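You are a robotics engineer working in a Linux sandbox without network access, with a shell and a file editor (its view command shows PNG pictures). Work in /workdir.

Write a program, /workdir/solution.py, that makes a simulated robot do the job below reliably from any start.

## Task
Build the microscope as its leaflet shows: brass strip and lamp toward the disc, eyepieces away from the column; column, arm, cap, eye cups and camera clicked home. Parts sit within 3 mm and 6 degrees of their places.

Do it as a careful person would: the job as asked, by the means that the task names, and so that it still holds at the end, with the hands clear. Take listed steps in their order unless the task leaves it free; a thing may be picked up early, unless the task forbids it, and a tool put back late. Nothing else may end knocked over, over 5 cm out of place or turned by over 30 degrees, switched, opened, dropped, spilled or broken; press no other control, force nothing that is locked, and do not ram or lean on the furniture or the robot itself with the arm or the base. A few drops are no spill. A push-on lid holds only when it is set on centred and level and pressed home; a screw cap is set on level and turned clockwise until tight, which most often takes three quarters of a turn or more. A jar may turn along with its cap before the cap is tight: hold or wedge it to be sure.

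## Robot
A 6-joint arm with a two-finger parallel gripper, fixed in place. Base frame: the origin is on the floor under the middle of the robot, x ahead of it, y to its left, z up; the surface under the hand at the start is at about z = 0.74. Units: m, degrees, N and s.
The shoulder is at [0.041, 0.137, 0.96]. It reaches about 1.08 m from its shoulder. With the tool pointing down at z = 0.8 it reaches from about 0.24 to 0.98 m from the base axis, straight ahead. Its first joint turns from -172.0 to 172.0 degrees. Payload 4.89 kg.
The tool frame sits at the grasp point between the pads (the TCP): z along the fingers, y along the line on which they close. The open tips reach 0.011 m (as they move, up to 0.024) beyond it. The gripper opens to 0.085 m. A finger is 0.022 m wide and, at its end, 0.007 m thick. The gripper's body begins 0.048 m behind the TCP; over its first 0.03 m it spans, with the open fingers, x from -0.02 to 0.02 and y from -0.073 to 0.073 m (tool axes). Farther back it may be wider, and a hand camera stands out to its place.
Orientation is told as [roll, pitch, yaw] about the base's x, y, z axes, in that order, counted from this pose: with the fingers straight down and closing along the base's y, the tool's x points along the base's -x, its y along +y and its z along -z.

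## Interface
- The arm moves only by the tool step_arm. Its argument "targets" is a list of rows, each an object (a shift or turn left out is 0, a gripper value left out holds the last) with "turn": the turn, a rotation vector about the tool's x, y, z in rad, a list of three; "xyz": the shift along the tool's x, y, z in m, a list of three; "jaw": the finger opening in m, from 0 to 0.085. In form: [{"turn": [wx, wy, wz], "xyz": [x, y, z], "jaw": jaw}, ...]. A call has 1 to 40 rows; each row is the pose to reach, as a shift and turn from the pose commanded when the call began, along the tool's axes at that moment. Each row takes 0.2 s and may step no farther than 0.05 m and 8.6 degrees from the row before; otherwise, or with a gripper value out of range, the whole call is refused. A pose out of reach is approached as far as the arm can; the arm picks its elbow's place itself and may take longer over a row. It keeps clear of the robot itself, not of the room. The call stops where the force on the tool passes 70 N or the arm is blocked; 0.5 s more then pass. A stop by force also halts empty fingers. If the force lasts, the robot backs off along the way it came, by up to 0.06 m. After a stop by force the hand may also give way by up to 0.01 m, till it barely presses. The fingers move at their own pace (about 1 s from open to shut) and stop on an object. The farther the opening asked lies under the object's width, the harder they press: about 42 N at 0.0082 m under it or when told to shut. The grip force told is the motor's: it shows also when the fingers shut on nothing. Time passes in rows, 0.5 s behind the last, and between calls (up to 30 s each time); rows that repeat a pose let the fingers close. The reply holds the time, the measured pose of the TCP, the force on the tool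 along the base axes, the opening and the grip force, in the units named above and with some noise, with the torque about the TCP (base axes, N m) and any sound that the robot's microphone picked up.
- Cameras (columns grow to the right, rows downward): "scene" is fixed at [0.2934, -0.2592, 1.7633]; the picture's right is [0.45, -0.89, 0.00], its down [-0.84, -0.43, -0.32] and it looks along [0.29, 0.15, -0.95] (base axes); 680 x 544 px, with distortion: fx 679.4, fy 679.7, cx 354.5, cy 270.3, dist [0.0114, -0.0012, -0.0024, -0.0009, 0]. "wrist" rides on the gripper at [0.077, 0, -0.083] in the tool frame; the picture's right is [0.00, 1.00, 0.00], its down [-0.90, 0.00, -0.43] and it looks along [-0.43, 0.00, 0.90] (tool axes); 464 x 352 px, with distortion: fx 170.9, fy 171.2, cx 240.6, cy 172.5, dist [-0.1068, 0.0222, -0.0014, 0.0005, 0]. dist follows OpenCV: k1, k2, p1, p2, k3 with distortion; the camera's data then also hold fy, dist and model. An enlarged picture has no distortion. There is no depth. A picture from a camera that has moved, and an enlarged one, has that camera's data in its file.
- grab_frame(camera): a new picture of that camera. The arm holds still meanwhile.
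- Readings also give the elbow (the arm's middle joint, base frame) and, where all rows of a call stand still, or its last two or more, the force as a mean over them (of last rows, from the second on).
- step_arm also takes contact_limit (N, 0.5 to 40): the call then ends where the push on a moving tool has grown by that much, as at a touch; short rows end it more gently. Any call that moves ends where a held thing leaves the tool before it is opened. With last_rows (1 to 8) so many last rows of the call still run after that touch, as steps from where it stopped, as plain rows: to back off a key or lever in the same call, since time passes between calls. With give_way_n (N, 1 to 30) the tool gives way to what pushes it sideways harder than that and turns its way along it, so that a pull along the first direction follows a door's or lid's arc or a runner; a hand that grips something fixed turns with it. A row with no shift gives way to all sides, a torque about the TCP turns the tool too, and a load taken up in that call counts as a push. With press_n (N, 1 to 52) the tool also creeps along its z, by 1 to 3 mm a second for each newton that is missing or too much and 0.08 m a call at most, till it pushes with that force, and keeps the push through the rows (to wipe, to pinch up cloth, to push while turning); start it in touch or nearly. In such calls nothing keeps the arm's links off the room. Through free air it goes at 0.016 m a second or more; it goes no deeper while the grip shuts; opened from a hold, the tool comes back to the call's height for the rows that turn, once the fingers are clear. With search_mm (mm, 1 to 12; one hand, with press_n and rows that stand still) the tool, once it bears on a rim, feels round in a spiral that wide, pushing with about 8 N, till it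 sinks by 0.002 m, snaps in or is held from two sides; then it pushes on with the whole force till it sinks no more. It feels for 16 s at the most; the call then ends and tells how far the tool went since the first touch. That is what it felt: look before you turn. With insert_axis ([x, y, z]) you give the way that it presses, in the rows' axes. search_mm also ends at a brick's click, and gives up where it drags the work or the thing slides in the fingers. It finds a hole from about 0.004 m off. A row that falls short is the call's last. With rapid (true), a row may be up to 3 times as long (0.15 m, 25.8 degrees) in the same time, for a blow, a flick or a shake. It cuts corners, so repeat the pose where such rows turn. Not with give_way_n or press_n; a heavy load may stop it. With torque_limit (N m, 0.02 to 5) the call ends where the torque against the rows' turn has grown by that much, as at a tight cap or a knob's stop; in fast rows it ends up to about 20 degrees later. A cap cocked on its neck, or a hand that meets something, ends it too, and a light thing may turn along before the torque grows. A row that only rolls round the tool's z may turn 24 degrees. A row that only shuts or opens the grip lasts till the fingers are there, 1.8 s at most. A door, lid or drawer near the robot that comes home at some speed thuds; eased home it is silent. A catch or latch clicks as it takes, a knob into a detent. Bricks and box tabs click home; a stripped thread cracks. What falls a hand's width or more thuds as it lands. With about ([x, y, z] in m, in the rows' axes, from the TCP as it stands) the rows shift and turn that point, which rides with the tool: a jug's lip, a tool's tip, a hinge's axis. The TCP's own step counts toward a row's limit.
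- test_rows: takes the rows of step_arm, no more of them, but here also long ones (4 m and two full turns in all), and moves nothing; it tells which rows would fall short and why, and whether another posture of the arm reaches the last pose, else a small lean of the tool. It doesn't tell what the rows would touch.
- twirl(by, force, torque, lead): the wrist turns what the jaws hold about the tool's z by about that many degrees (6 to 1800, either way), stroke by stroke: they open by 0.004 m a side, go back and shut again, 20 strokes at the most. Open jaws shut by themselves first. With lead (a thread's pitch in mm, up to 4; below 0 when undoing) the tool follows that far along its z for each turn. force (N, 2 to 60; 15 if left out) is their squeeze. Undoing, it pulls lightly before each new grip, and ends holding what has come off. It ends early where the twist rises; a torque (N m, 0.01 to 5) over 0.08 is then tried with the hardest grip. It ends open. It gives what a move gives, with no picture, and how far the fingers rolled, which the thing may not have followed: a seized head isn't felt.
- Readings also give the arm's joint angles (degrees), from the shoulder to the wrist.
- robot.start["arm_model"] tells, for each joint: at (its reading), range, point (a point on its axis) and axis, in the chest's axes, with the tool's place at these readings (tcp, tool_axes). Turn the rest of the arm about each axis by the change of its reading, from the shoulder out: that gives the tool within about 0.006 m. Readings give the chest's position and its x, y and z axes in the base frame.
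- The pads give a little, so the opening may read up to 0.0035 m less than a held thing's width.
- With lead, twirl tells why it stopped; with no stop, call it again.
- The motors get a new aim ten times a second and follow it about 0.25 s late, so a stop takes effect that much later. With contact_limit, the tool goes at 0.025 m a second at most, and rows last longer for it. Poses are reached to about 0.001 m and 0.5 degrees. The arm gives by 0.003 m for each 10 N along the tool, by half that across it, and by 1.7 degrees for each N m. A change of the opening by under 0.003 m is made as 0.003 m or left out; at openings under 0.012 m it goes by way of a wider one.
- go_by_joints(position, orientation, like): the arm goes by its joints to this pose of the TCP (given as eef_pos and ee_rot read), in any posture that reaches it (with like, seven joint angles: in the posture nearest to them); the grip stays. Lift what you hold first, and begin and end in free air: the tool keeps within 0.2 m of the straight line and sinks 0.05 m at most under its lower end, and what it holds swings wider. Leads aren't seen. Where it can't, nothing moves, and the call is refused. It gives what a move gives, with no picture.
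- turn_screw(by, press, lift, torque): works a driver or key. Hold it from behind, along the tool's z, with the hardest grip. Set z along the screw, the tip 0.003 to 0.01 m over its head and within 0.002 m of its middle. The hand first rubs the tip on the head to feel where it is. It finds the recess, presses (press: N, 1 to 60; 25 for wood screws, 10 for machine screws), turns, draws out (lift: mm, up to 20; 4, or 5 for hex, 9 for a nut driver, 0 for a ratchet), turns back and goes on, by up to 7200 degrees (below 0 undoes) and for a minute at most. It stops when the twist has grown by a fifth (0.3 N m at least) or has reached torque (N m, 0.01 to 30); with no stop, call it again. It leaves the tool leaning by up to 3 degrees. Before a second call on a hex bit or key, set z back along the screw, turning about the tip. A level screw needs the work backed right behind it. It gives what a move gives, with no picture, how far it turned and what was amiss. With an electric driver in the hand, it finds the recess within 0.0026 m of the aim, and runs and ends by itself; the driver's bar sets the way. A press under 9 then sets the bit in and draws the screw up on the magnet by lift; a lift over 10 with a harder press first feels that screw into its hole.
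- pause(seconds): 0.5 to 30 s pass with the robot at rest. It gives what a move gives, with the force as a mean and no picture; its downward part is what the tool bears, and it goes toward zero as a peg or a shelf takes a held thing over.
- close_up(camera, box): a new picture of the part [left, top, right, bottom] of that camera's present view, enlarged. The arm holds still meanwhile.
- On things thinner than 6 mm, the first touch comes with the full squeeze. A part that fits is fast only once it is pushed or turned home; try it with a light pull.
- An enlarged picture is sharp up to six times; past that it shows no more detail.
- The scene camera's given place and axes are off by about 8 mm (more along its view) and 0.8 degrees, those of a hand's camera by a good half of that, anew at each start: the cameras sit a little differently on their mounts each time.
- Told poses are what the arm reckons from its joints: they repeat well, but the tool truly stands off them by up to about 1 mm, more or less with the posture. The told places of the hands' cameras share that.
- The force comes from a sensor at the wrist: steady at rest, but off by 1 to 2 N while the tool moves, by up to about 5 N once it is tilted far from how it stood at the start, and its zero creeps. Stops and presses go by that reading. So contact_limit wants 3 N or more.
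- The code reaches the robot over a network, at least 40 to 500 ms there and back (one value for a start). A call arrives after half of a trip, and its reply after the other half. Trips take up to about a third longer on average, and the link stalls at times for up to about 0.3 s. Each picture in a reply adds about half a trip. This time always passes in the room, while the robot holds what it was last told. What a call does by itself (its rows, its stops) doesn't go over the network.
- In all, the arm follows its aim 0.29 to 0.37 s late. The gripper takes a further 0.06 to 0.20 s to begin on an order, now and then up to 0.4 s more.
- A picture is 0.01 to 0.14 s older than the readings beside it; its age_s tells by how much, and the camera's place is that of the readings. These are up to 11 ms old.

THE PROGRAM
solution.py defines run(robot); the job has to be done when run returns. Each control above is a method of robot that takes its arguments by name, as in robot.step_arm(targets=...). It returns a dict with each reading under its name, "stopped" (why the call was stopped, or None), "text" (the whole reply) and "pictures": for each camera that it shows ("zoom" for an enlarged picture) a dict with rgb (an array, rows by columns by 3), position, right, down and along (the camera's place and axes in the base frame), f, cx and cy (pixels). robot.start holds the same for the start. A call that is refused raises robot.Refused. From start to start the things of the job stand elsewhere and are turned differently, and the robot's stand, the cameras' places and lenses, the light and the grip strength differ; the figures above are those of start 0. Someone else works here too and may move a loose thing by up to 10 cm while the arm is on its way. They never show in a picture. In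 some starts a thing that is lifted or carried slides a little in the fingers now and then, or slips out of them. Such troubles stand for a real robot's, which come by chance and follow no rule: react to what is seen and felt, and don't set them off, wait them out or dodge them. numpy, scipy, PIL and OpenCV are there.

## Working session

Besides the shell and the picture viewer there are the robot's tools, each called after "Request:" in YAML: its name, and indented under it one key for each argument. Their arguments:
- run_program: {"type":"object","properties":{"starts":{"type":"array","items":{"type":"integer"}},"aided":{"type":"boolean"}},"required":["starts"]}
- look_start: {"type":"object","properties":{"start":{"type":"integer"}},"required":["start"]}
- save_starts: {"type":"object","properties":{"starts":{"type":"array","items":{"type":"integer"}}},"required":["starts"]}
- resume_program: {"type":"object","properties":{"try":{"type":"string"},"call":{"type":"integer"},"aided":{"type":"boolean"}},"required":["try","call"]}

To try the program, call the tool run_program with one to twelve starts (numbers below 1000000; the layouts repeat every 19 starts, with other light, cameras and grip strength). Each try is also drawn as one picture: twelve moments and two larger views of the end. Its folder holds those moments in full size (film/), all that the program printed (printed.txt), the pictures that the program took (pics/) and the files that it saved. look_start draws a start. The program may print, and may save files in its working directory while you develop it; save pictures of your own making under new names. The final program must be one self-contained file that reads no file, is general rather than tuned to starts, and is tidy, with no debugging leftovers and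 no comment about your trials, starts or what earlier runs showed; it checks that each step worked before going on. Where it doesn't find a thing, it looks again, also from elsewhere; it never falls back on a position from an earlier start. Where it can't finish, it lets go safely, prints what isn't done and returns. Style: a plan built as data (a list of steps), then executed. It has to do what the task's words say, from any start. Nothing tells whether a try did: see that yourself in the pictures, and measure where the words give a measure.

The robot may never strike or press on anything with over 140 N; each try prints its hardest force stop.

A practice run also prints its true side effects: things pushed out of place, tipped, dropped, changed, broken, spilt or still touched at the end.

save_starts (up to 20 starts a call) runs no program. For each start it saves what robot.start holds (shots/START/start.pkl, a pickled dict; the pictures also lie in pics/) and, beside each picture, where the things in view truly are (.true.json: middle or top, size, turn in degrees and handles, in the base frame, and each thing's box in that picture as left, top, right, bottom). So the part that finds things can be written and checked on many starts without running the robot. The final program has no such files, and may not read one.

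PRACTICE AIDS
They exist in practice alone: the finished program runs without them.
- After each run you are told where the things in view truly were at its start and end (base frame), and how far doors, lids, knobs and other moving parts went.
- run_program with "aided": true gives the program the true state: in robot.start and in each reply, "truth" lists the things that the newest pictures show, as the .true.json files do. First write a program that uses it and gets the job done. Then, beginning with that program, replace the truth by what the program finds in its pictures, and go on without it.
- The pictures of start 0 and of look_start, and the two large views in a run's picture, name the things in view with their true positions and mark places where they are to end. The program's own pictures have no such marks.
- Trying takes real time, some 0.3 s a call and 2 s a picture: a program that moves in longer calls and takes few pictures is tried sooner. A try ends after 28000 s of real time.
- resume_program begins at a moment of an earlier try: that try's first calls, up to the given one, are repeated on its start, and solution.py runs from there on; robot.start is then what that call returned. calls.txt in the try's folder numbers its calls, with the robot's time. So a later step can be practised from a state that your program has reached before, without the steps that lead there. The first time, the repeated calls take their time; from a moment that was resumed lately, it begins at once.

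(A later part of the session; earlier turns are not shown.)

Request:
run_program:
  starts: [0,1,2,6,9,12,14,18]
  aided: true

```text
start 0: the program ran to its end; ended at 30 s after 33 calls; force stops 0; side effects: none; picture: runs/007_start0/film.png
truly, at the start (base frame, m): microscope foot middle [0.556, -0.13, 0.773], turned -90.0 degrees; black stage disc middle [0.461, 0.205, 0.753], turned -90.0 degrees; spot lamp middle [0.697, 0.285, 0.775], turned -33.0 degrees; black spacer sleeve middle [0.555, 0.229, 0.77], turned 3.0 degrees; zoom body middle [0.66, -0.276, 0.783], turned -42.0 degrees; binocular head middle [0.492, -0.295, 0.788], turned -90.0 degrees; eyepiece middle [0.577, -0.348, 0.769], turned 47.0 degrees; eyepiece middle [0.631, -0.46, 0.769], turned -90.0 degrees; silver camera adapter middle [0.47, -0.374, 0.768], turned -99.0 degrees; square column middle [0.631, 0.14, 0.843], turned -90.0 degrees; focus arm middle [0.544, 0.04, 0.769], turned -90.0 degrees; column cap middle [0.475, 0.137, 0.756], turned -78.0 degrees; grey eye cup middle [0.659, -0.363, 0.755], turned 109.0 degrees; grey eye cup middle [0.562, -0.437, 0.755], turned 63.0 degrees; blue camera middle [0.456, -0.465, 0.768], turned -90.0 degrees; folded orange t-shirt middle [0.56, 0.486, 0.769], turned -89.0 degrees
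truly, at the end (base frame, m): microscope foot middle [0.556, -0.13, 0.773], turned -90.0 degrees; black stage disc middle [0.461, 0.205, 0.753], turned -90.0 degrees; zoom body middle [0.66, -0.276, 0.783], turned -42.0 degrees; binocular head middle [0.492, -0.295, 0.788], turned -90.0 degrees; eyepiece middle [0.577, -0.348, 0.769], turned 47.0 degrees; eyepiece middle [0.631, -0.46, 0.769], turned -90.0 degrees; silver camera adapter middle [0.47, -0.374, 0.768], turned -99.0 degrees; square column middle [0.631, 0.14, 0.843], turned -90.0 degrees; focus arm middle [0.544, 0.04, 0.769], turned -90.0 degrees; grey eye cup middle [0.659, -0.363, 0.755], turned 109.0 degrees; grey eye cup middle [0.562, -0.437, 0.755], turned 63.0 degrees; blue camera middle [0.456, -0.465, 0.768], turned -90.0 degrees; green work board middle [0.536, -0.13, 0.757], turned -90.0 degrees; microscope leaflet middle [0.844, -0.218, 0.873], turned -99.0 degrees

start 1: the program ran to its end; ended at 32 s after 33 calls; force stops 0; side effects: none; picture: runs/007_start1/film.png
truly, at the start (base frame, m): microscope foot middle [0.656, -0.13, 0.773], turned -90.0 degrees; black stage disc middle [0.561, 0.205, 0.753], turned -90.0 degrees; spot lamp middle [0.82, 0.121, 0.753], turned 158.0 degrees; black spacer sleeve middle [0.492, 0.264, 0.767], turned -109.0 degrees; zoom body middle [0.724, -0.267, 0.783], turned 11.0 degrees; binocular head middle [0.532, -0.317, 0.788], turned -5.0 degrees; eyepiece middle [0.756, -0.354, 0.769], turned 108.0 degrees; eyepiece middle [0.765, -0.494, 0.769], turned 120.0 degrees; silver camera adapter middle [0.701, -0.362, 0.768], turned 157.0 degrees; square column middle [0.731, 0.14, 0.843], turned -90.0 degrees; focus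 arm middle [0.644, 0.04, 0.769], turned -90.0 degrees; column cap middle [0.556, 0.13, 0.756], turned -90.0 degrees; grey eye cup middle [0.604, -0.388, 0.755], turned 90.0 degrees; grey eye cup middle [0.669, -0.489, 0.755], turned -103.0 degrees; blue camera middle [0.571, -0.471, 0.768], turned 151.0 degrees; green work board middle [0.636, -0.13, 0.757], turned -90.0 degrees
truly, at the end (base frame, m): microscope foot middle [0.656, -0.13, 0.773], turned -90.0 degrees; black stage disc middle [0.561, 0.205, 0.753], turned -90.0 degrees; black spacer sleeve middle [0.492, 0.264, 0.767], turned -109.0 degrees; zoom body middle [0.724, -0.267, 0.783], turned 11.0 degrees; binocular head middle [0.532, -0.317, 0.788], turned -5.0 degrees; eyepiece middle [0.756, -0.354, 0.769], turned 108.0 degrees; eyepiece middle [0.765, -0.494, 0.769], turned 120.0 degrees; silver camera adapter middle [0.701, -0.362, 0.768], turned 157.0 degrees; square column middle [0.731, 0.14, 0.843], turned -90.0 degrees; focus arm middle [0.644, 0.04, 0.769], turned -90.0 degrees; column cap middle [0.556, 0.13, 0.756], turned -90.0 degrees; grey eye cup middle [0.604, -0.388, 0.755], turned 90.0 degrees; grey eye cup middle [0.669, -0.489, 0.755], turned -103.0 degrees; blue camera middle [0.571, -0.471, 0.768], turned 151.0 degrees; green work board middle [0.636, -0.13, 0.757], turned -90.0 degrees; microscope leaflet middle [0.94, -0.197, 0.873], turned -86.0 degrees

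start 2: the program ran to its end; ended at 46 s after 33 calls; force stops 0; side effects: none; picture: runs/007_start2/film.png
truly, at the start (base frame, m): microscope foot middle [0.556, 0.02, 0.773], turned -90.0 degrees; black stage disc middle [0.461, 0.355, 0.753], turned -90.0 degrees; spot lamp middle [0.7, 0.399, 0.775], turned -23.0 degrees; black spacer sleeve middle [0.547, 0.435, 0.762], turned -11.0 degrees; zoom body middle [0.68, -0.187, 0.783], turned 64.0 degrees; binocular head middle [0.438, -0.144, 0.788], turned -10.0 degrees; eyepiece middle [0.602, -0.197, 0.769], turned 136.0 degrees; eyepiece middle [0.614, -0.327, 0.769], turned -68.0 degrees; silver camera adapter middle [0.456, -0.24, 0.768], turned -90.0 degrees; square column middle [0.631, 0.29, 0.843], turned -90.0 degrees; focus arm middle [0.473, 0.197, 0.769], turned 99.0 degrees; column cap middle [0.441, 0.281, 0.756], turned 139.0 degrees; grey eye cup middle [0.576, -0.271, 0.755], turned 109.0 degrees; grey eye cup middle [0.551, -0.32, 0.755], turned 90.0 degrees; blue camera middle [0.456, -0.315, 0.768], turned -90.0 degrees; green work board middle [0.536, 0.02, 0.757], turned -90.0 degrees
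truly, at the end (base frame, m): microscope foot middle [0.556, 0.02, 0.773], turned -90.0 degrees; black stage disc middle [0.461, 0.355, 0.753], turned -90.0 degrees; spot lamp middle [0.7, 0.399, 0.775], turned -23.0 degrees; black spacer sleeve middle [0.547, 0.435, 0.762], turned -11.0 degrees; zoom body middle [0.68, -0.187, 0.783], turned 64.0 degrees; binocular head middle [0.438, -0.144, 0.788], turned -10.0 degrees; eyepiece middle [0.602, -0.197, 0.769], turned 136.0 degrees; eyepiece middle [0.614, -0.327, 0.769], turned -68.0 degrees; silver camera adapter middle [0.456, -0.24, 0.768], turned -90.0 degrees; square column middle [0.631, 0.29, 0.843], turned -90.0 degrees; focus arm middle [0.473, 0.197, 0.769], turned 99.0 degrees; column cap middle [0.441, 0.281, 0.756], turned 139.0 degrees; grey eye cup middle [0.576, -0.271, 0.755], turned 109.0 degrees; grey eye cup middle [0.551, -0.32, 0.755], turned 90.0 degrees; blue camera middle [0.456, -0.315, 0.768], turned -90.0 degrees; green work board middle [0.536, 0.02, 0.757], turned -90.0 degrees

start 6: the program ran to its end; ended at 36 s after 33 calls; force stops 0; side effects: none; picture: runs/007_start6/film.png
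truly, at the start (base frame, m): microscope foot middle [0.556, -0.13, 0.773], turned -90.0 degrees; black stage disc middle [0.444, 0.195, 0.753], turned 170.0 degrees; spot lamp middle [0.62, 0.284, 0.775], turned -8.0 degrees; black spacer sleeve middle [0.412, 0.283, 0.762], turned 124.0 degrees; zoom body middle [0.724, -0.305, 0.778], turned 104.0 degrees; binocular head middle [0.458, -0.287, 0.788], turned -30.0 degrees; eyepiece middle [0.583, -0.49, 0.769], turned -117.0 degrees; eyepiece middle [0.655, -0.43, 0.769], turned -120.0 degrees; silver camera adapter middle [0.456, -0.39, 0.768], turned -90.0 degrees; square column middle [0.631, 0.14, 0.843], turned -90.0 degrees; focus arm middle [0.544, 0.04, 0.769], turned -90.0 degrees; column cap middle [0.475, 0.115, 0.756], turned 104.0 degrees; grey eye cup middle [0.58, -0.419, 0.755], turned 34.0 degrees; grey eye cup middle [0.512, -0.461, 0.755], turned 156.0 degrees; blue camera middle [0.456, -0.465, 0.768], turned -90.0 degrees; address label middle [0.499, -0.6, 0.815], turned -90.0 degrees
truly, at the end (base frame, m): microscope foot middle [0.556, -0.13, 0.773], turned -90.0 degrees; black stage disc middle [0.444, 0.195, 0.753], turned 170.0 degrees; spot lamp middle [0.62, 0.284, 0.775], turned -8.0 degrees; black spacer sleeve middle [0.412, 0.283, 0.762], turned 124.0 degrees; zoom body middle [0.724, -0.305, 0.778], turned 104.0 degrees; binocular head middle [0.458, -0.287, 0.788], turned -30.0 degrees; eyepiece middle [0.583, -0.49, 0.769], turned -117.0 degrees; eyepiece middle [0.655, -0.43, 0.769], turned -120.0 degrees; silver camera adapter middle [0.456, -0.39, 0.768], turned -90.0 degrees; square column middle [0.631, 0.14, 0.843], turned -90.0 degrees; focus arm middle [0.544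, 0.04, 0.769], turned -90.0 degrees; column cap middle [0.475, 0.115, 0.756], turned 104.0 degrees; grey eye cup middle [0.58, -0.419, 0.755], turned 34.0 degrees; grey eye cup middle [0.512, -0.461, 0.755], turned 156.0 degrees; blue camera middle [0.456, -0.465, 0.768], turned -90.0 degrees; green work board middle [0.536, -0.13, 0.757], turned -90.0 degrees

start 9: the program ran to its end; ended at 31 s after 33 calls; force stops 0; side effects: none; picture: runs/007_start9/film.png
truly, at the start (base frame, m): microscope foot middle [0.573, -0.073, 0.773], turned -100.0 degrees; black stage disc middle [0.428, 0.26, 0.753], turned -20.0 degrees; spot lamp middle [0.711, 0.238, 0.752], turned 144.0 degrees; black spacer sleeve middle [0.525, 0.183, 0.77], turned 176.0 degrees; zoom body middle [0.394, -0.199, 0.783], turned 23.0 degrees; binocular head middle [0.492, -0.245, 0.788], turned -90.0 degrees; eyepiece middle [0.564, -0.302, 0.769], turned 31.0 degrees; eyepiece middle [0.618, -0.436, 0.769], turned 87.0 degrees; silver camera adapter middle [0.476, -0.325, 0.768], turned 67.0 degrees; square column middle [0.631, 0.19, 0.843], turned -90.0 degrees; focus arm middle [0.543, 0.09, 0.769], turned -90.0 degrees; column cap middle [0.428, 0.135, 0.756], turned 178.0 degrees; grey eye cup middle [0.559, -0.366, 0.755], turned -61.0 degrees; grey eye cup middle [0.551, -0.42, 0.755], turned 90.0 degrees; blue camera middle [0.492, -0.403, 0.768], turned -98.0 degrees; address label middle [0.499, -0.55, 0.815], turned -90.0 degrees
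truly, at the end (base frame, m): microscope foot middle [0.573, -0.073, 0.773], turned -100.0 degrees; black spacer sleeve middle [0.525, 0.183, 0.77], turned 176.0 degrees; zoom body middle [0.394, -0.199, 0.783], turned 23.0 degrees; binocular head middle [0.492, -0.245, 0.788], turned -90.0 degrees; eyepiece middle [0.564, -0.302, 0.769], turned 31.0 degrees; eyepiece middle [0.618, -0.436, 0.769], turned 87.0 degrees; silver camera adapter middle [0.476, -0.325, 0.768], turned 67.0 degrees; focus arm middle [0.543, 0.09, 0.769], turned -90.0 degrees; column cap middle [0.428, 0.135, 0.756], turned 178.0 degrees; grey eye cup middle [0.559, -0.366, 0.755], turned -61.0 degrees; grey eye cup middle [0.551, -0.42, 0.755], turned 90.0 degrees; blue camera middle [0.492, -0.403, 0.768], turned -98.0 degrees; green work board middle [0.536, -0.08, 0.757], turned -90.0 degrees; microscope leaflet middle [0.833, -0.205, 0.873], turned -86.0 degrees

start 12: the program ran to its end; ended at 36 s after 33 calls; force stops 0; side effects: none; picture: runs/007_start12/film.png
truly, at the start (base frame, m): microscope foot middle [0.656, 0.02, 0.773], turned -90.0 degrees; black stage disc middle [0.561, 0.355, 0.753], turned -90.0 degrees; spot lamp middle [0.808, 0.261, 0.775], turned 164.0 degrees; black spacer sleeve middle [0.51, 0.222, 0.77], turned 89.0 degrees; zoom body middle [0.758, -0.127, 0.783], turned 177.0 degrees; binocular head middle [0.54, -0.15, 0.788], turned 58.0 degrees; eyepiece middle [0.733, -0.197, 0.769], turned -34.0 degrees; eyepiece middle [0.707, -0.341, 0.769], turned 5.0 degrees; silver camera adapter middle [0.678, -0.201, 0.768], turned 117.0 degrees; square column middle [0.731, 0.29, 0.843], turned -90.0 degrees; focus arm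 middle [0.644, 0.19, 0.769], turned -90.0 degrees; column cap middle [0.556, 0.28, 0.756], turned -90.0 degrees; grey eye cup middle [0.651, -0.25, 0.755], turned 90.0 degrees; grey eye cup middle [0.761, -0.328, 0.755], turned -10.0 degrees; blue camera middle [0.644, -0.336, 0.768], turned -122.0 degrees; green work board middle [0.636, 0.02, 0.757], turned -90.0 degrees
truly, at the end (base frame, m): microscope foot middle [0.656, 0.02, 0.773], turned -90.0 degrees; spot lamp middle [0.808, 0.261, 0.775], turned 164.0 degrees; black spacer sleeve middle [0.51, 0.222, 0.77], turned 89.0 degrees; zoom body middle [0.758, -0.127, 0.783], turned 177.0 degrees; binocular head middle [0.54, -0.15, 0.788], turned 58.0 degrees; eyepiece middle [0.733, -0.197, 0.769], turned -34.0 degrees; eyepiece middle [0.707, -0.341, 0.769], turned 5.0 degrees; silver camera adapter middle [0.678, -0.201, 0.768], turned 117.0 degrees; focus arm middle [0.644, 0.19, 0.769], turned -90.0 degrees; column cap middle [0.556, 0.28, 0.756], turned -90.0 degrees; grey eye cup middle [0.651, -0.25, 0.755], turned 90.0 degrees; grey eye cup middle [0.761, -0.328, 0.755], turned -10.0 degrees; blue camera middle [0.644, -0.336, 0.768], turned -122.0 degrees; green work board middle [0.636, 0.02, 0.757], turned -90.0 degrees; microscope leaflet middle [0.932, -0.007, 0.873], turned -98.0 degrees

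start 14: the program ran to its end; ended at 31 s after 33 calls; force stops 0; side effects: none; picture: runs/007_start14/film.png
truly, at the start (base frame, m): microscope foot middle [0.556, -0.03, 0.773], turned -90.0 degrees; black stage disc middle [0.461, 0.305, 0.753], turned -90.0 degrees; spot lamp middle [0.725, 0.202, 0.75], turned -106.0 degrees; black spacer sleeve middle [0.563, 0.377, 0.762], turned 121.0 degrees; zoom body middle [0.718, -0.174, 0.779], turned 116.0 degrees; binocular head middle [0.514, -0.165, 0.788], turned 175.0 degrees; eyepiece middle [0.644, -0.297, 0.769], turned -70.0 degrees; eyepiece middle [0.631, -0.36, 0.769], turned -90.0 degrees; silver camera adapter middle [0.49, -0.295, 0.768], turned -180.0 degrees; square column middle [0.631, 0.24, 0.843], turned -90.0 degrees; focus arm middle [0.491, 0.143, 0.769], turned -95.0 degrees; column cap middle [0.456, 0.23, 0.756], turned -90.0 degrees; grey eye cup middle [0.582, -0.281, 0.755], turned -53.0 degrees; grey eye cup middle [0.524, -0.36, 0.755], turned -18.0 degrees; blue camera middle [0.453, -0.355, 0.768], turned -99.0 degrees; folded orange t-shirt middle [0.559, 0.586, 0.769], turned -89.0 degrees
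truly, at the end (base frame, m): microscope foot middle [0.556, -0.03, 0.773], turned -90.0 degrees; black stage disc middle [0.461, 0.305, 0.753], turned -90.0 degrees; spot lamp middle [0.725, 0.202, 0.75], turned -106.0 degrees; black spacer sleeve middle [0.563, 0.377, 0.762], turned 121.0 degrees; zoom body middle [0.718, -0.174, 0.779], turned 116.0 degrees; binocular head middle [0.514, -0.165, 0.788], turned 175.0 degrees; eyepiece middle [0.644, -0.297, 0.769], turned -70.0 degrees; eyepiece middle [0.631, -0.36, 0.769], turned -90.0 degrees; silver camera adapter middle [0.49, -0.295, 0.768], turned -180.0 degrees; square column middle [0.631, 0.24, 0.843], turned -90.0 degrees; focus arm middle [0.491, 0.143, 0.769], turned -95.0 degrees; column cap middle [0.456, 0.23, 0.756], turned -90.0 degrees; grey eye cup middle [0.582, -0.281, 0.755], turned -53.0 degrees; grey eye cup middle [0.524, -0.36, 0.755], turned -18.0 degrees; blue camera middle [0.453, -0.355, 0.768], turned -99.0 degrees; green work board middle [0.536, -0.03, 0.757], turned -90.0 degrees

start 18: the program ran to its end; ended at 38 s after 33 calls; force stops 0; side effects: none; picture: runs/007_start18/film.png
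truly, at the start (base frame, m): microscope foot middle [0.606, -0.03, 0.773], turned -90.0 degrees; black stage disc middle [0.511, 0.305, 0.753], turned -90.0 degrees; spot lamp middle [0.755, 0.382, 0.775], turned 114.0 degrees; black spacer sleeve middle [0.644, 0.383, 0.762], turned -55.0 degrees; zoom body middle [0.731, -0.179, 0.783], turned 76.0 degrees; binocular head middle [0.542, -0.195, 0.788], turned -90.0 degrees; eyepiece middle [0.71, -0.312, 0.769], turned 117.0 degrees; eyepiece middle [0.692, -0.386, 0.769], turned 112.0 degrees; silver camera adapter middle [0.533, -0.277, 0.768], turned 1.0 degrees; square column middle [0.681, 0.24, 0.843], turned -90.0 degrees; focus arm middle [0.575, 0.128, 0.769], turned -78.0 degrees; column cap middle [0.477, 0.239, 0.756], turned 85.0 degrees; grey eye cup middle [0.637, -0.217, 0.755], turned 152.0 degrees; grey eye cup middle [0.599, -0.283, 0.755], turned 48.0 degrees; blue camera middle [0.603, -0.345, 0.768], turned -107.0 degrees; address label middle [0.549, -0.5, 0.815], turned -90.0 degrees
truly, at the end (base frame, m): microscope foot middle [0.606, -0.03, 0.773], turned -90.0 degrees; black stage disc middle [0.511, 0.305, 0.753], turned -90.0 degrees; spot lamp middle [0.755, 0.382, 0.775], turned 114.0 degrees; black spacer sleeve middle [0.644, 0.383, 0.762], turned -55.0 degrees; zoom body middle [0.731, -0.179, 0.783], turned 76.0 degrees; binocular head middle [0.542, -0.195, 0.788], turned -90.0 degrees; eyepiece middle [0.71, -0.312, 0.769], turned 117.0 degrees; eyepiece middle [0.692, -0.386, 0.769], turned 112.0 degrees; silver camera adapter middle [0.533, -0.277, 0.768], turned 1.0 degrees; square column middle [0.681, 0.24, 0.843], turned -90.0 degrees; focus arm middle [0.575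, 0.128, 0.769], turned -78.0 degrees; column cap middle [0.477, 0.239, 0.756], turned 85.0 degrees; grey eye cup middle [0.637, -0.217, 0.755], turned 152.0 degrees; grey eye cup middle [0.599, -0.283, 0.755], turned 48.0 degrees; blue camera middle [0.603, -0.345, 0.768], turned -107.0 degrees; green work board middle [0.586, -0.03, 0.757], turned -90.0 degrees
```

```bash
cd /workdir && ls -la . src dev tmp runs && cat src/10_geometry.py
```

```text
.:
total 68
drwxr-xr-x  9 agent agent  4096 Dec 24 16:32 .
drwxr-xr-x 22 root  root   4096 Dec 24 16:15 ..
drwxr-xr-x  2 agent agent  4096 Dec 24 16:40 dev
drwxr-xr-x  2 agent agent  4096 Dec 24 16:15 pics
drwxr-xr-x 15 agent agent  4096 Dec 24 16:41 runs
drwxr-xr-x 21 agent agent  4096 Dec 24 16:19 shots
-rw-r--r--  1 agent agent 29938 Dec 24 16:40 solution.py
drwxr-xr-x  2 agent agent  4096 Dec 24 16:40 src
drwxr-xr-x  3 agent agent  4096 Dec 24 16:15 start0
drwxr-xr-x  2 agent agent  4096 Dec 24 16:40 tmp

dev:
total 24
drwxr-xr-x 2 agent agent 4096 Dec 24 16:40 .
drwxr-xr-x 9 agent agent 4096 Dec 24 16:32 ..
-rw-r--r-- 1 agent agent 4247 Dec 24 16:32 fitdims.py
-rw-r--r-- 1 agent agent 2665 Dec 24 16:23 lib0.py
-rw-r--r-- 1 agent agent  443 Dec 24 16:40 rec.py

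runs:
total 60
drwxr-xr-x 15 agent agent 4096 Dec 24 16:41 .
drwxr-xr-x  9 agent agent 4096 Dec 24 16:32 ..
drwxr-xr-x  4 agent agent 4096 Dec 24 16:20 002_start11
drwxr-xr-x  4 agent agent 4096 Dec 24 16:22 003_start11
drwxr-xr-x  4 agent agent 4096 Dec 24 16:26 004_start11
drwxr-xr-x  4 agent agent 4096 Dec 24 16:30 005_start2
drwxr-xr-x  4 agent agent 4096 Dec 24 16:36 006_start3
drwxr-xr-x  4 agent agent 4096 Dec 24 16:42 007_start0
drwxr-xr-x  4 agent agent 4096 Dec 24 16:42 007_start1
drwxr-xr-x  4 agent agent 4096 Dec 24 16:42 007_start12
drwxr-xr-x  4 agent agent 4096 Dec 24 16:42 007_start14
drwxr-xr-x  4 agent agent 4096 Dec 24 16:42 007_start18
drwxr-xr-x  4 agent agent 4096 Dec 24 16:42 007_start2
drwxr-xr-x  4 agent agent 4096 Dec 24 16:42 007_start6
drwxr-xr-x  4 agent agent 4096 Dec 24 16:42 007_start9

src:
total 48
drwxr-xr-x 2 agent agent 4096 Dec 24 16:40 .
drwxr-xr-x 9 agent agent 4096 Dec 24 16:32 ..
-rw-r--r-- 1 agent agent 8930 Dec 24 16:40 10_geometry.py
-rw-r--r-- 1 agent agent 6487 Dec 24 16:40 20_parts.py
-rw-r--r-- 1 agent agent 8636 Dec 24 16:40 30_robot.py
-rw-r--r-- 1 agent agent 4687 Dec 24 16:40 40_views.py

tmp:
total 17840
drwxr-xr-x 2 agent agent    4096 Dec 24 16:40 .
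drwxr-xr-x 9 agent agent    4096 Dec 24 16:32 ..
-rw-r--r-- 1 agent agent     204 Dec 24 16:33 C11.pkl
-rw-r--r-- 1 agent agent 2746971 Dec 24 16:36 a.png
-rw-r--r-- 1 agent agent 2771330 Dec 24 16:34 b.png
-rw-r--r-- 1 agent agent 2433546 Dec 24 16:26 c.png
-rw-r--r-- 1 agent agent    3577 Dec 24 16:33 f1.py
-rw-r--r-- 1 agent agent    3099 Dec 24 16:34 f2.py
-rw-r--r-- 1 agent agent     321 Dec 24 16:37 g.py
-rw-r--r-- 1 agent agent 3190201 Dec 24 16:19 m0.png
-rw-r--r-- 1 agent agent 3228450 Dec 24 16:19 m12.png
-rw-r--r-- 1 agent agent  570820 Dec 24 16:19 m18.png
-rw-r--r-- 1 agent agent 3245765 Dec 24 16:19 m6.png
-rw-r--r-- 1 agent agent    1198 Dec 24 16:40 main.py
-rw-r--r-- 1 agent agent     643 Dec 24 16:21 mont.py
-rw-r--r-- 1 agent agent   28995 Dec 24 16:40 t.py
import functools
import itertools
from dataclasses import dataclass, field

import cv2
import numpy as np
from scipy.spatial.transform import Rotation

MM = 0.001
X, Y, Z = np.eye(3)


# ---------------------------------------------------------------------------
# Poses (4 x 4 matrices)
# ---------------------------------------------------------------------------

def pose(position=(0, 0, 0), rotation=None):
    out = np.eye(4)
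    out[:3, 3] = position
    if rotation is not None:
        out[:3, :3] = rotation
    return out


def shift(x=0.0, y=0.0, z=0.0):
    return pose((x, y, z))


def rotation_of(vector):
    return cv2.Rodrigues(np.asarray(vector, float))[0]


def vector_of(rotation):
    return Rotation.from_matrix(rotation[:3, :3]).as_rotvec()


def turn(axis, degrees):
    return pose(rotation=rotation_of(np.radians(degrees) * np.asarray(axis, float)))


def inverse(p):
    return pose(-p[:3, :3].T @ p[:3, 3], p[:3, :3].T)


def apply(p, points):
    return np.asarray(points) @ p[:3, :3].T + p[:3, 3]


def moved(p, offset):
    """The pose, shifted along the base axes."""
    return pose(offset) @ p


def nudged(p, step):
    """The pose after a small shift and turn (six numbers) in its own axes."""
    return p @ pose(step[:3], rotation_of(step[3:]))


def twist(p):
    return np.r_[p[:3, 3], vector_of(p)]


def unit(v):
    v = np.asarray(v, float)
    return v / np.maximum(np.linalg.norm(v, axis=-1, keepdims=True), 1e-12)


def angle_between(a, b):
    return np.degrees(np.arccos(np.clip(unit(a) @ unit(b), -1, 1)))


def swing(a, b):
    """The shortest rotation that takes direction a to direction b."""
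    axis = np.cross(a, b)
    if np.linalg.norm(axis) < 1e-9:
        axis = np.cross(a, X if abs(a[0]) < 0.9 else Y)
    return rotation_of(unit(axis) * np.radians(angle_between(a, b)))


def heading(p):
    return np.degrees(np.arctan2(p[1, 0], p[0, 0]))


# ---------------------------------------------------------------------------
# Shapes
# ---------------------------------------------------------------------------

WHITE, DARK, BLUE, METAL, GLASS, BRASS, GREEN = range(7)


@dataclass
class Loft:
    """A solid through cross-sections (half x, half y, corner radius, z, tone of the next band), in mm."""
    rings: list
    place: np.ndarray = field(default_factory=pose)
    is_round: bool = False


def lathe(*profile, place=None):
    """A solid of revolution from (radius, z, tone) points."""
    return Loft([(r, r, r, z, tone) for r, z, tone in profile], pose() if place is None else place, True)


def block(half_x, half_y, corner, low, high, tone, bevel=0.0, hole=None, place=None):
    """A rounded block; `hole` is (half width, z of its floor) of a square hole from the top."""
    inner = (half_x - bevel, half_y - bevel, max(corner - bevel, 0.0))
    through = hole is not None and hole[1] <= low
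    rings = [(hole[0], hole[0], 0, low) if through else (0, 0, 0, low), (*inner, low)]
    if bevel:
        rings += [(half_x, half_y, corner, low + bevel), (half_x, half_y, corner, high - bevel)]
    rings.append((*inner, high))
    if hole is None:
        rings.append((0, 0, 0, high))
    else:
        rings += [(hole[0], hole[0], 0, high), (hole[0], hole[0], 0, hole[1])]
    return Loft([(*ring, tone) for ring in rings], pose() if place is None else place)


class Shape:
    """A mesh of lofts that tells which of its edges and faces an eye sees."""

    def __init__(self, *lofts):
        self.lofts = lofts
        self.points = np.zeros((0, 3))
        self.quads, self.edges, self.sides = (np.zeros((0, n), int) for n in (4, 2, 2))
        self.normals, self.tones, self.creases = np.zeros((0, 3)), np.zeros(0, int), np.zeros(0, bool)
        for loft in lofts:
            self._add(loft)
        corners = self.points[self.quads]
        self.centres = corners.mean(1)
        self.areas = np.linalg.norm(np.cross(corners[:, 2] - corners[:, 0], corners[:, 3] - corners[:, 1]), axis=1) / 2
        self.middle = (self.points.min(0) + self.points.max(0)) / 2
        self.radius = np.linalg.norm(self.points - self.middle, axis=1).max()

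    def _add(self, loft):
        rings = np.array(loft.rings, float)
        if loft.is_round:
            angles, quadrant = np.arange(32) * np.pi / 16, np.zeros((32, 2))
        else:
            angles = (np.arange(4)[:, None] + np.linspace(0, 1, 5)).ravel() * np.pi / 2
            quadrant = np.repeat([[1, 1], [-1, 1], [-1, -1], [1, -1]], 5, axis=0)
        rays = np.c_[np.cos(angles), np.sin(angles)]
        outward = unit(rays + np.roll(rays, -1, 0))
        flat = (rings[:, None, :2] - rings[:, None, 2:3]) * quadrant + rings[:, None, 2:3] * rays
        count, n = len(rings), len(angles)
        points = np.dstack([flat, np.repeat(rings[:, 3:4], n, 1)]) * MM
        widening = (np.diff(flat, axis=0) * outward).sum(2)
        normals = unit(np.dstack([np.diff(rings[:, 3])[:, None, None] * outward, -widening]))
        vertex = len(self.points) + np.arange(count * n).reshape(count, n)
        face = len(self.quads) + np.arange((count - 1) * n).reshape(count - 1, n)
        ahead, tones = np.roll(vertex, -1, 1), rings[:-1, 4].astype(int)
        edges = [np.dstack([vertex[:-1], vertex[1:]]).reshape(-1, 2)]
        sides = [np.dstack([np.roll(face, 1, 1), face]).reshape(-1, 2)]
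        sharp = (np.maximum(rings[:-1, 2], rings[1:, 2]) < 1) & (np.diff(rings[:, 3]) != 0)
        creases = [(sharp[:, None] & (np.arange(n) % 5 == 2) & (not loft.is_round)).ravel()]
        closed = np.allclose(rings[0, :4], rings[-1, :4])
        for k in range(0 if closed else 1, count - 1):
            edges.append(np.c_[vertex[k], ahead[k]])
            sides.append(np.c_[face[k - 1], face[k]])
            creases.append(((normals[k - 1] * normals[k]).sum(1) < 0.85) | (tones[k - 1] != tones[k]))
        self.points = np.r_[self.points, apply(loft.place, points.reshape(-1, 3))]
        self.quads = np.r_[self.quads, np.dstack([vertex[:-1], ahead[:-1], ahead[1:], vertex[1:]]).reshape(-1, 4)]
        self.normals = np.r_[self.normals, normals.reshape(-1, 3) @ loft.place[:3, :3].T]
        self.tones = np.r_[self.tones, np.repeat(tones, n)]
        self.edges = np.concatenate([self.edges, *edges])
        self.sides = np.concatenate([self.sides, *sides])
        self.creases = np.concatenate([self.creases, *creases])

    def facing(self, eye):
        return ((eye - self.centres) * self.normals).sum(1)

    def hides(self, eye, points):
        """Which of the points lie behind this shape as seen from the eye (all in its frame)."""
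        hidden = np.zeros(len(points), bool)
        rays, centre = unit(points - eye), self.middle - eye
        near = np.linalg.norm(centre - (rays @ centre)[:, None] * rays, axis=1) < self.radius
        height = self.facing(eye)
        front = (height > 1e-6) & (self.areas > 1e-9)
        if near.any() and front.any():
            corners = self.points[self.quads[front]] - eye
            walls = unit(np.cross(np.roll(corners, -1, 1), corners)).astype(np.float32)
            inside = (points[near] - eye) @ self.normals[front].T + height[front] < -0.15 * MM
            for k in range(4):
                inside &= rays[near].astype(np.float32) @ walls[:, k].T > -1e-6
            hidden[near] = inside.any(1)
        return hidden

    def outline(self, eye, count):
        """Up to `count` evenly spread visible edge points, as (edge numbers, points, directions)."""
        front = (self.facing(eye) > 0)[self.sides]
        live = np.flatnonzero((front[:, 0] != front[:, 1]) | (self.creases & front.any(1)))
        start, end = self.points[self.edges[live, 0]], self.points[self.edges[live, 1]]
        lengths = np.linalg.norm(unit(end - eye) - unit(start - eye), axis=1)
        total = np.cumsum(lengths)
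        marks = (np.arange(count) + 0.5) * total[-1] / count
        k = np.searchsorted(total, marks)
        points = end[k] + (start[k] - end[k]) * ((total[k] - marks) / lengths[k])[:, None]
        seen = ~self.hides(eye, points)
        return live[k][seen], points[seen], unit(end[k] - start[k])[seen]

    def patches(self, eye, count):
        """Up to `count` evenly spread visible surface points, as (face numbers, points)."""
        return self._spread(self.areas * np.maximum(self.facing(eye), 0), count, eye)

    def surface(self, count):
        return self._spread(self.areas, count, None)[1]

    def _spread(self, weights, count, eye):
        total = np.cumsum(weights)
        k = np.searchsorted(total, (np.arange(count) + 0.5) * total[-1] / count)
        u, v = (0.1 + 0.8 * (np.arange(count)[:, None] * step % 1) for step in (0.7549, 0.5698))
        a, b, c, d = self.points[self.quads[k]].transpose(1, 0, 2)
        points = (a * (1 - u) + b * u) * (1 - v) + (d * (1 - u) + c * u) * v
        seen = np.ones(count, bool) if eye is None else ~self.hides(eye, points)
        return k[seen], points[seen]
```

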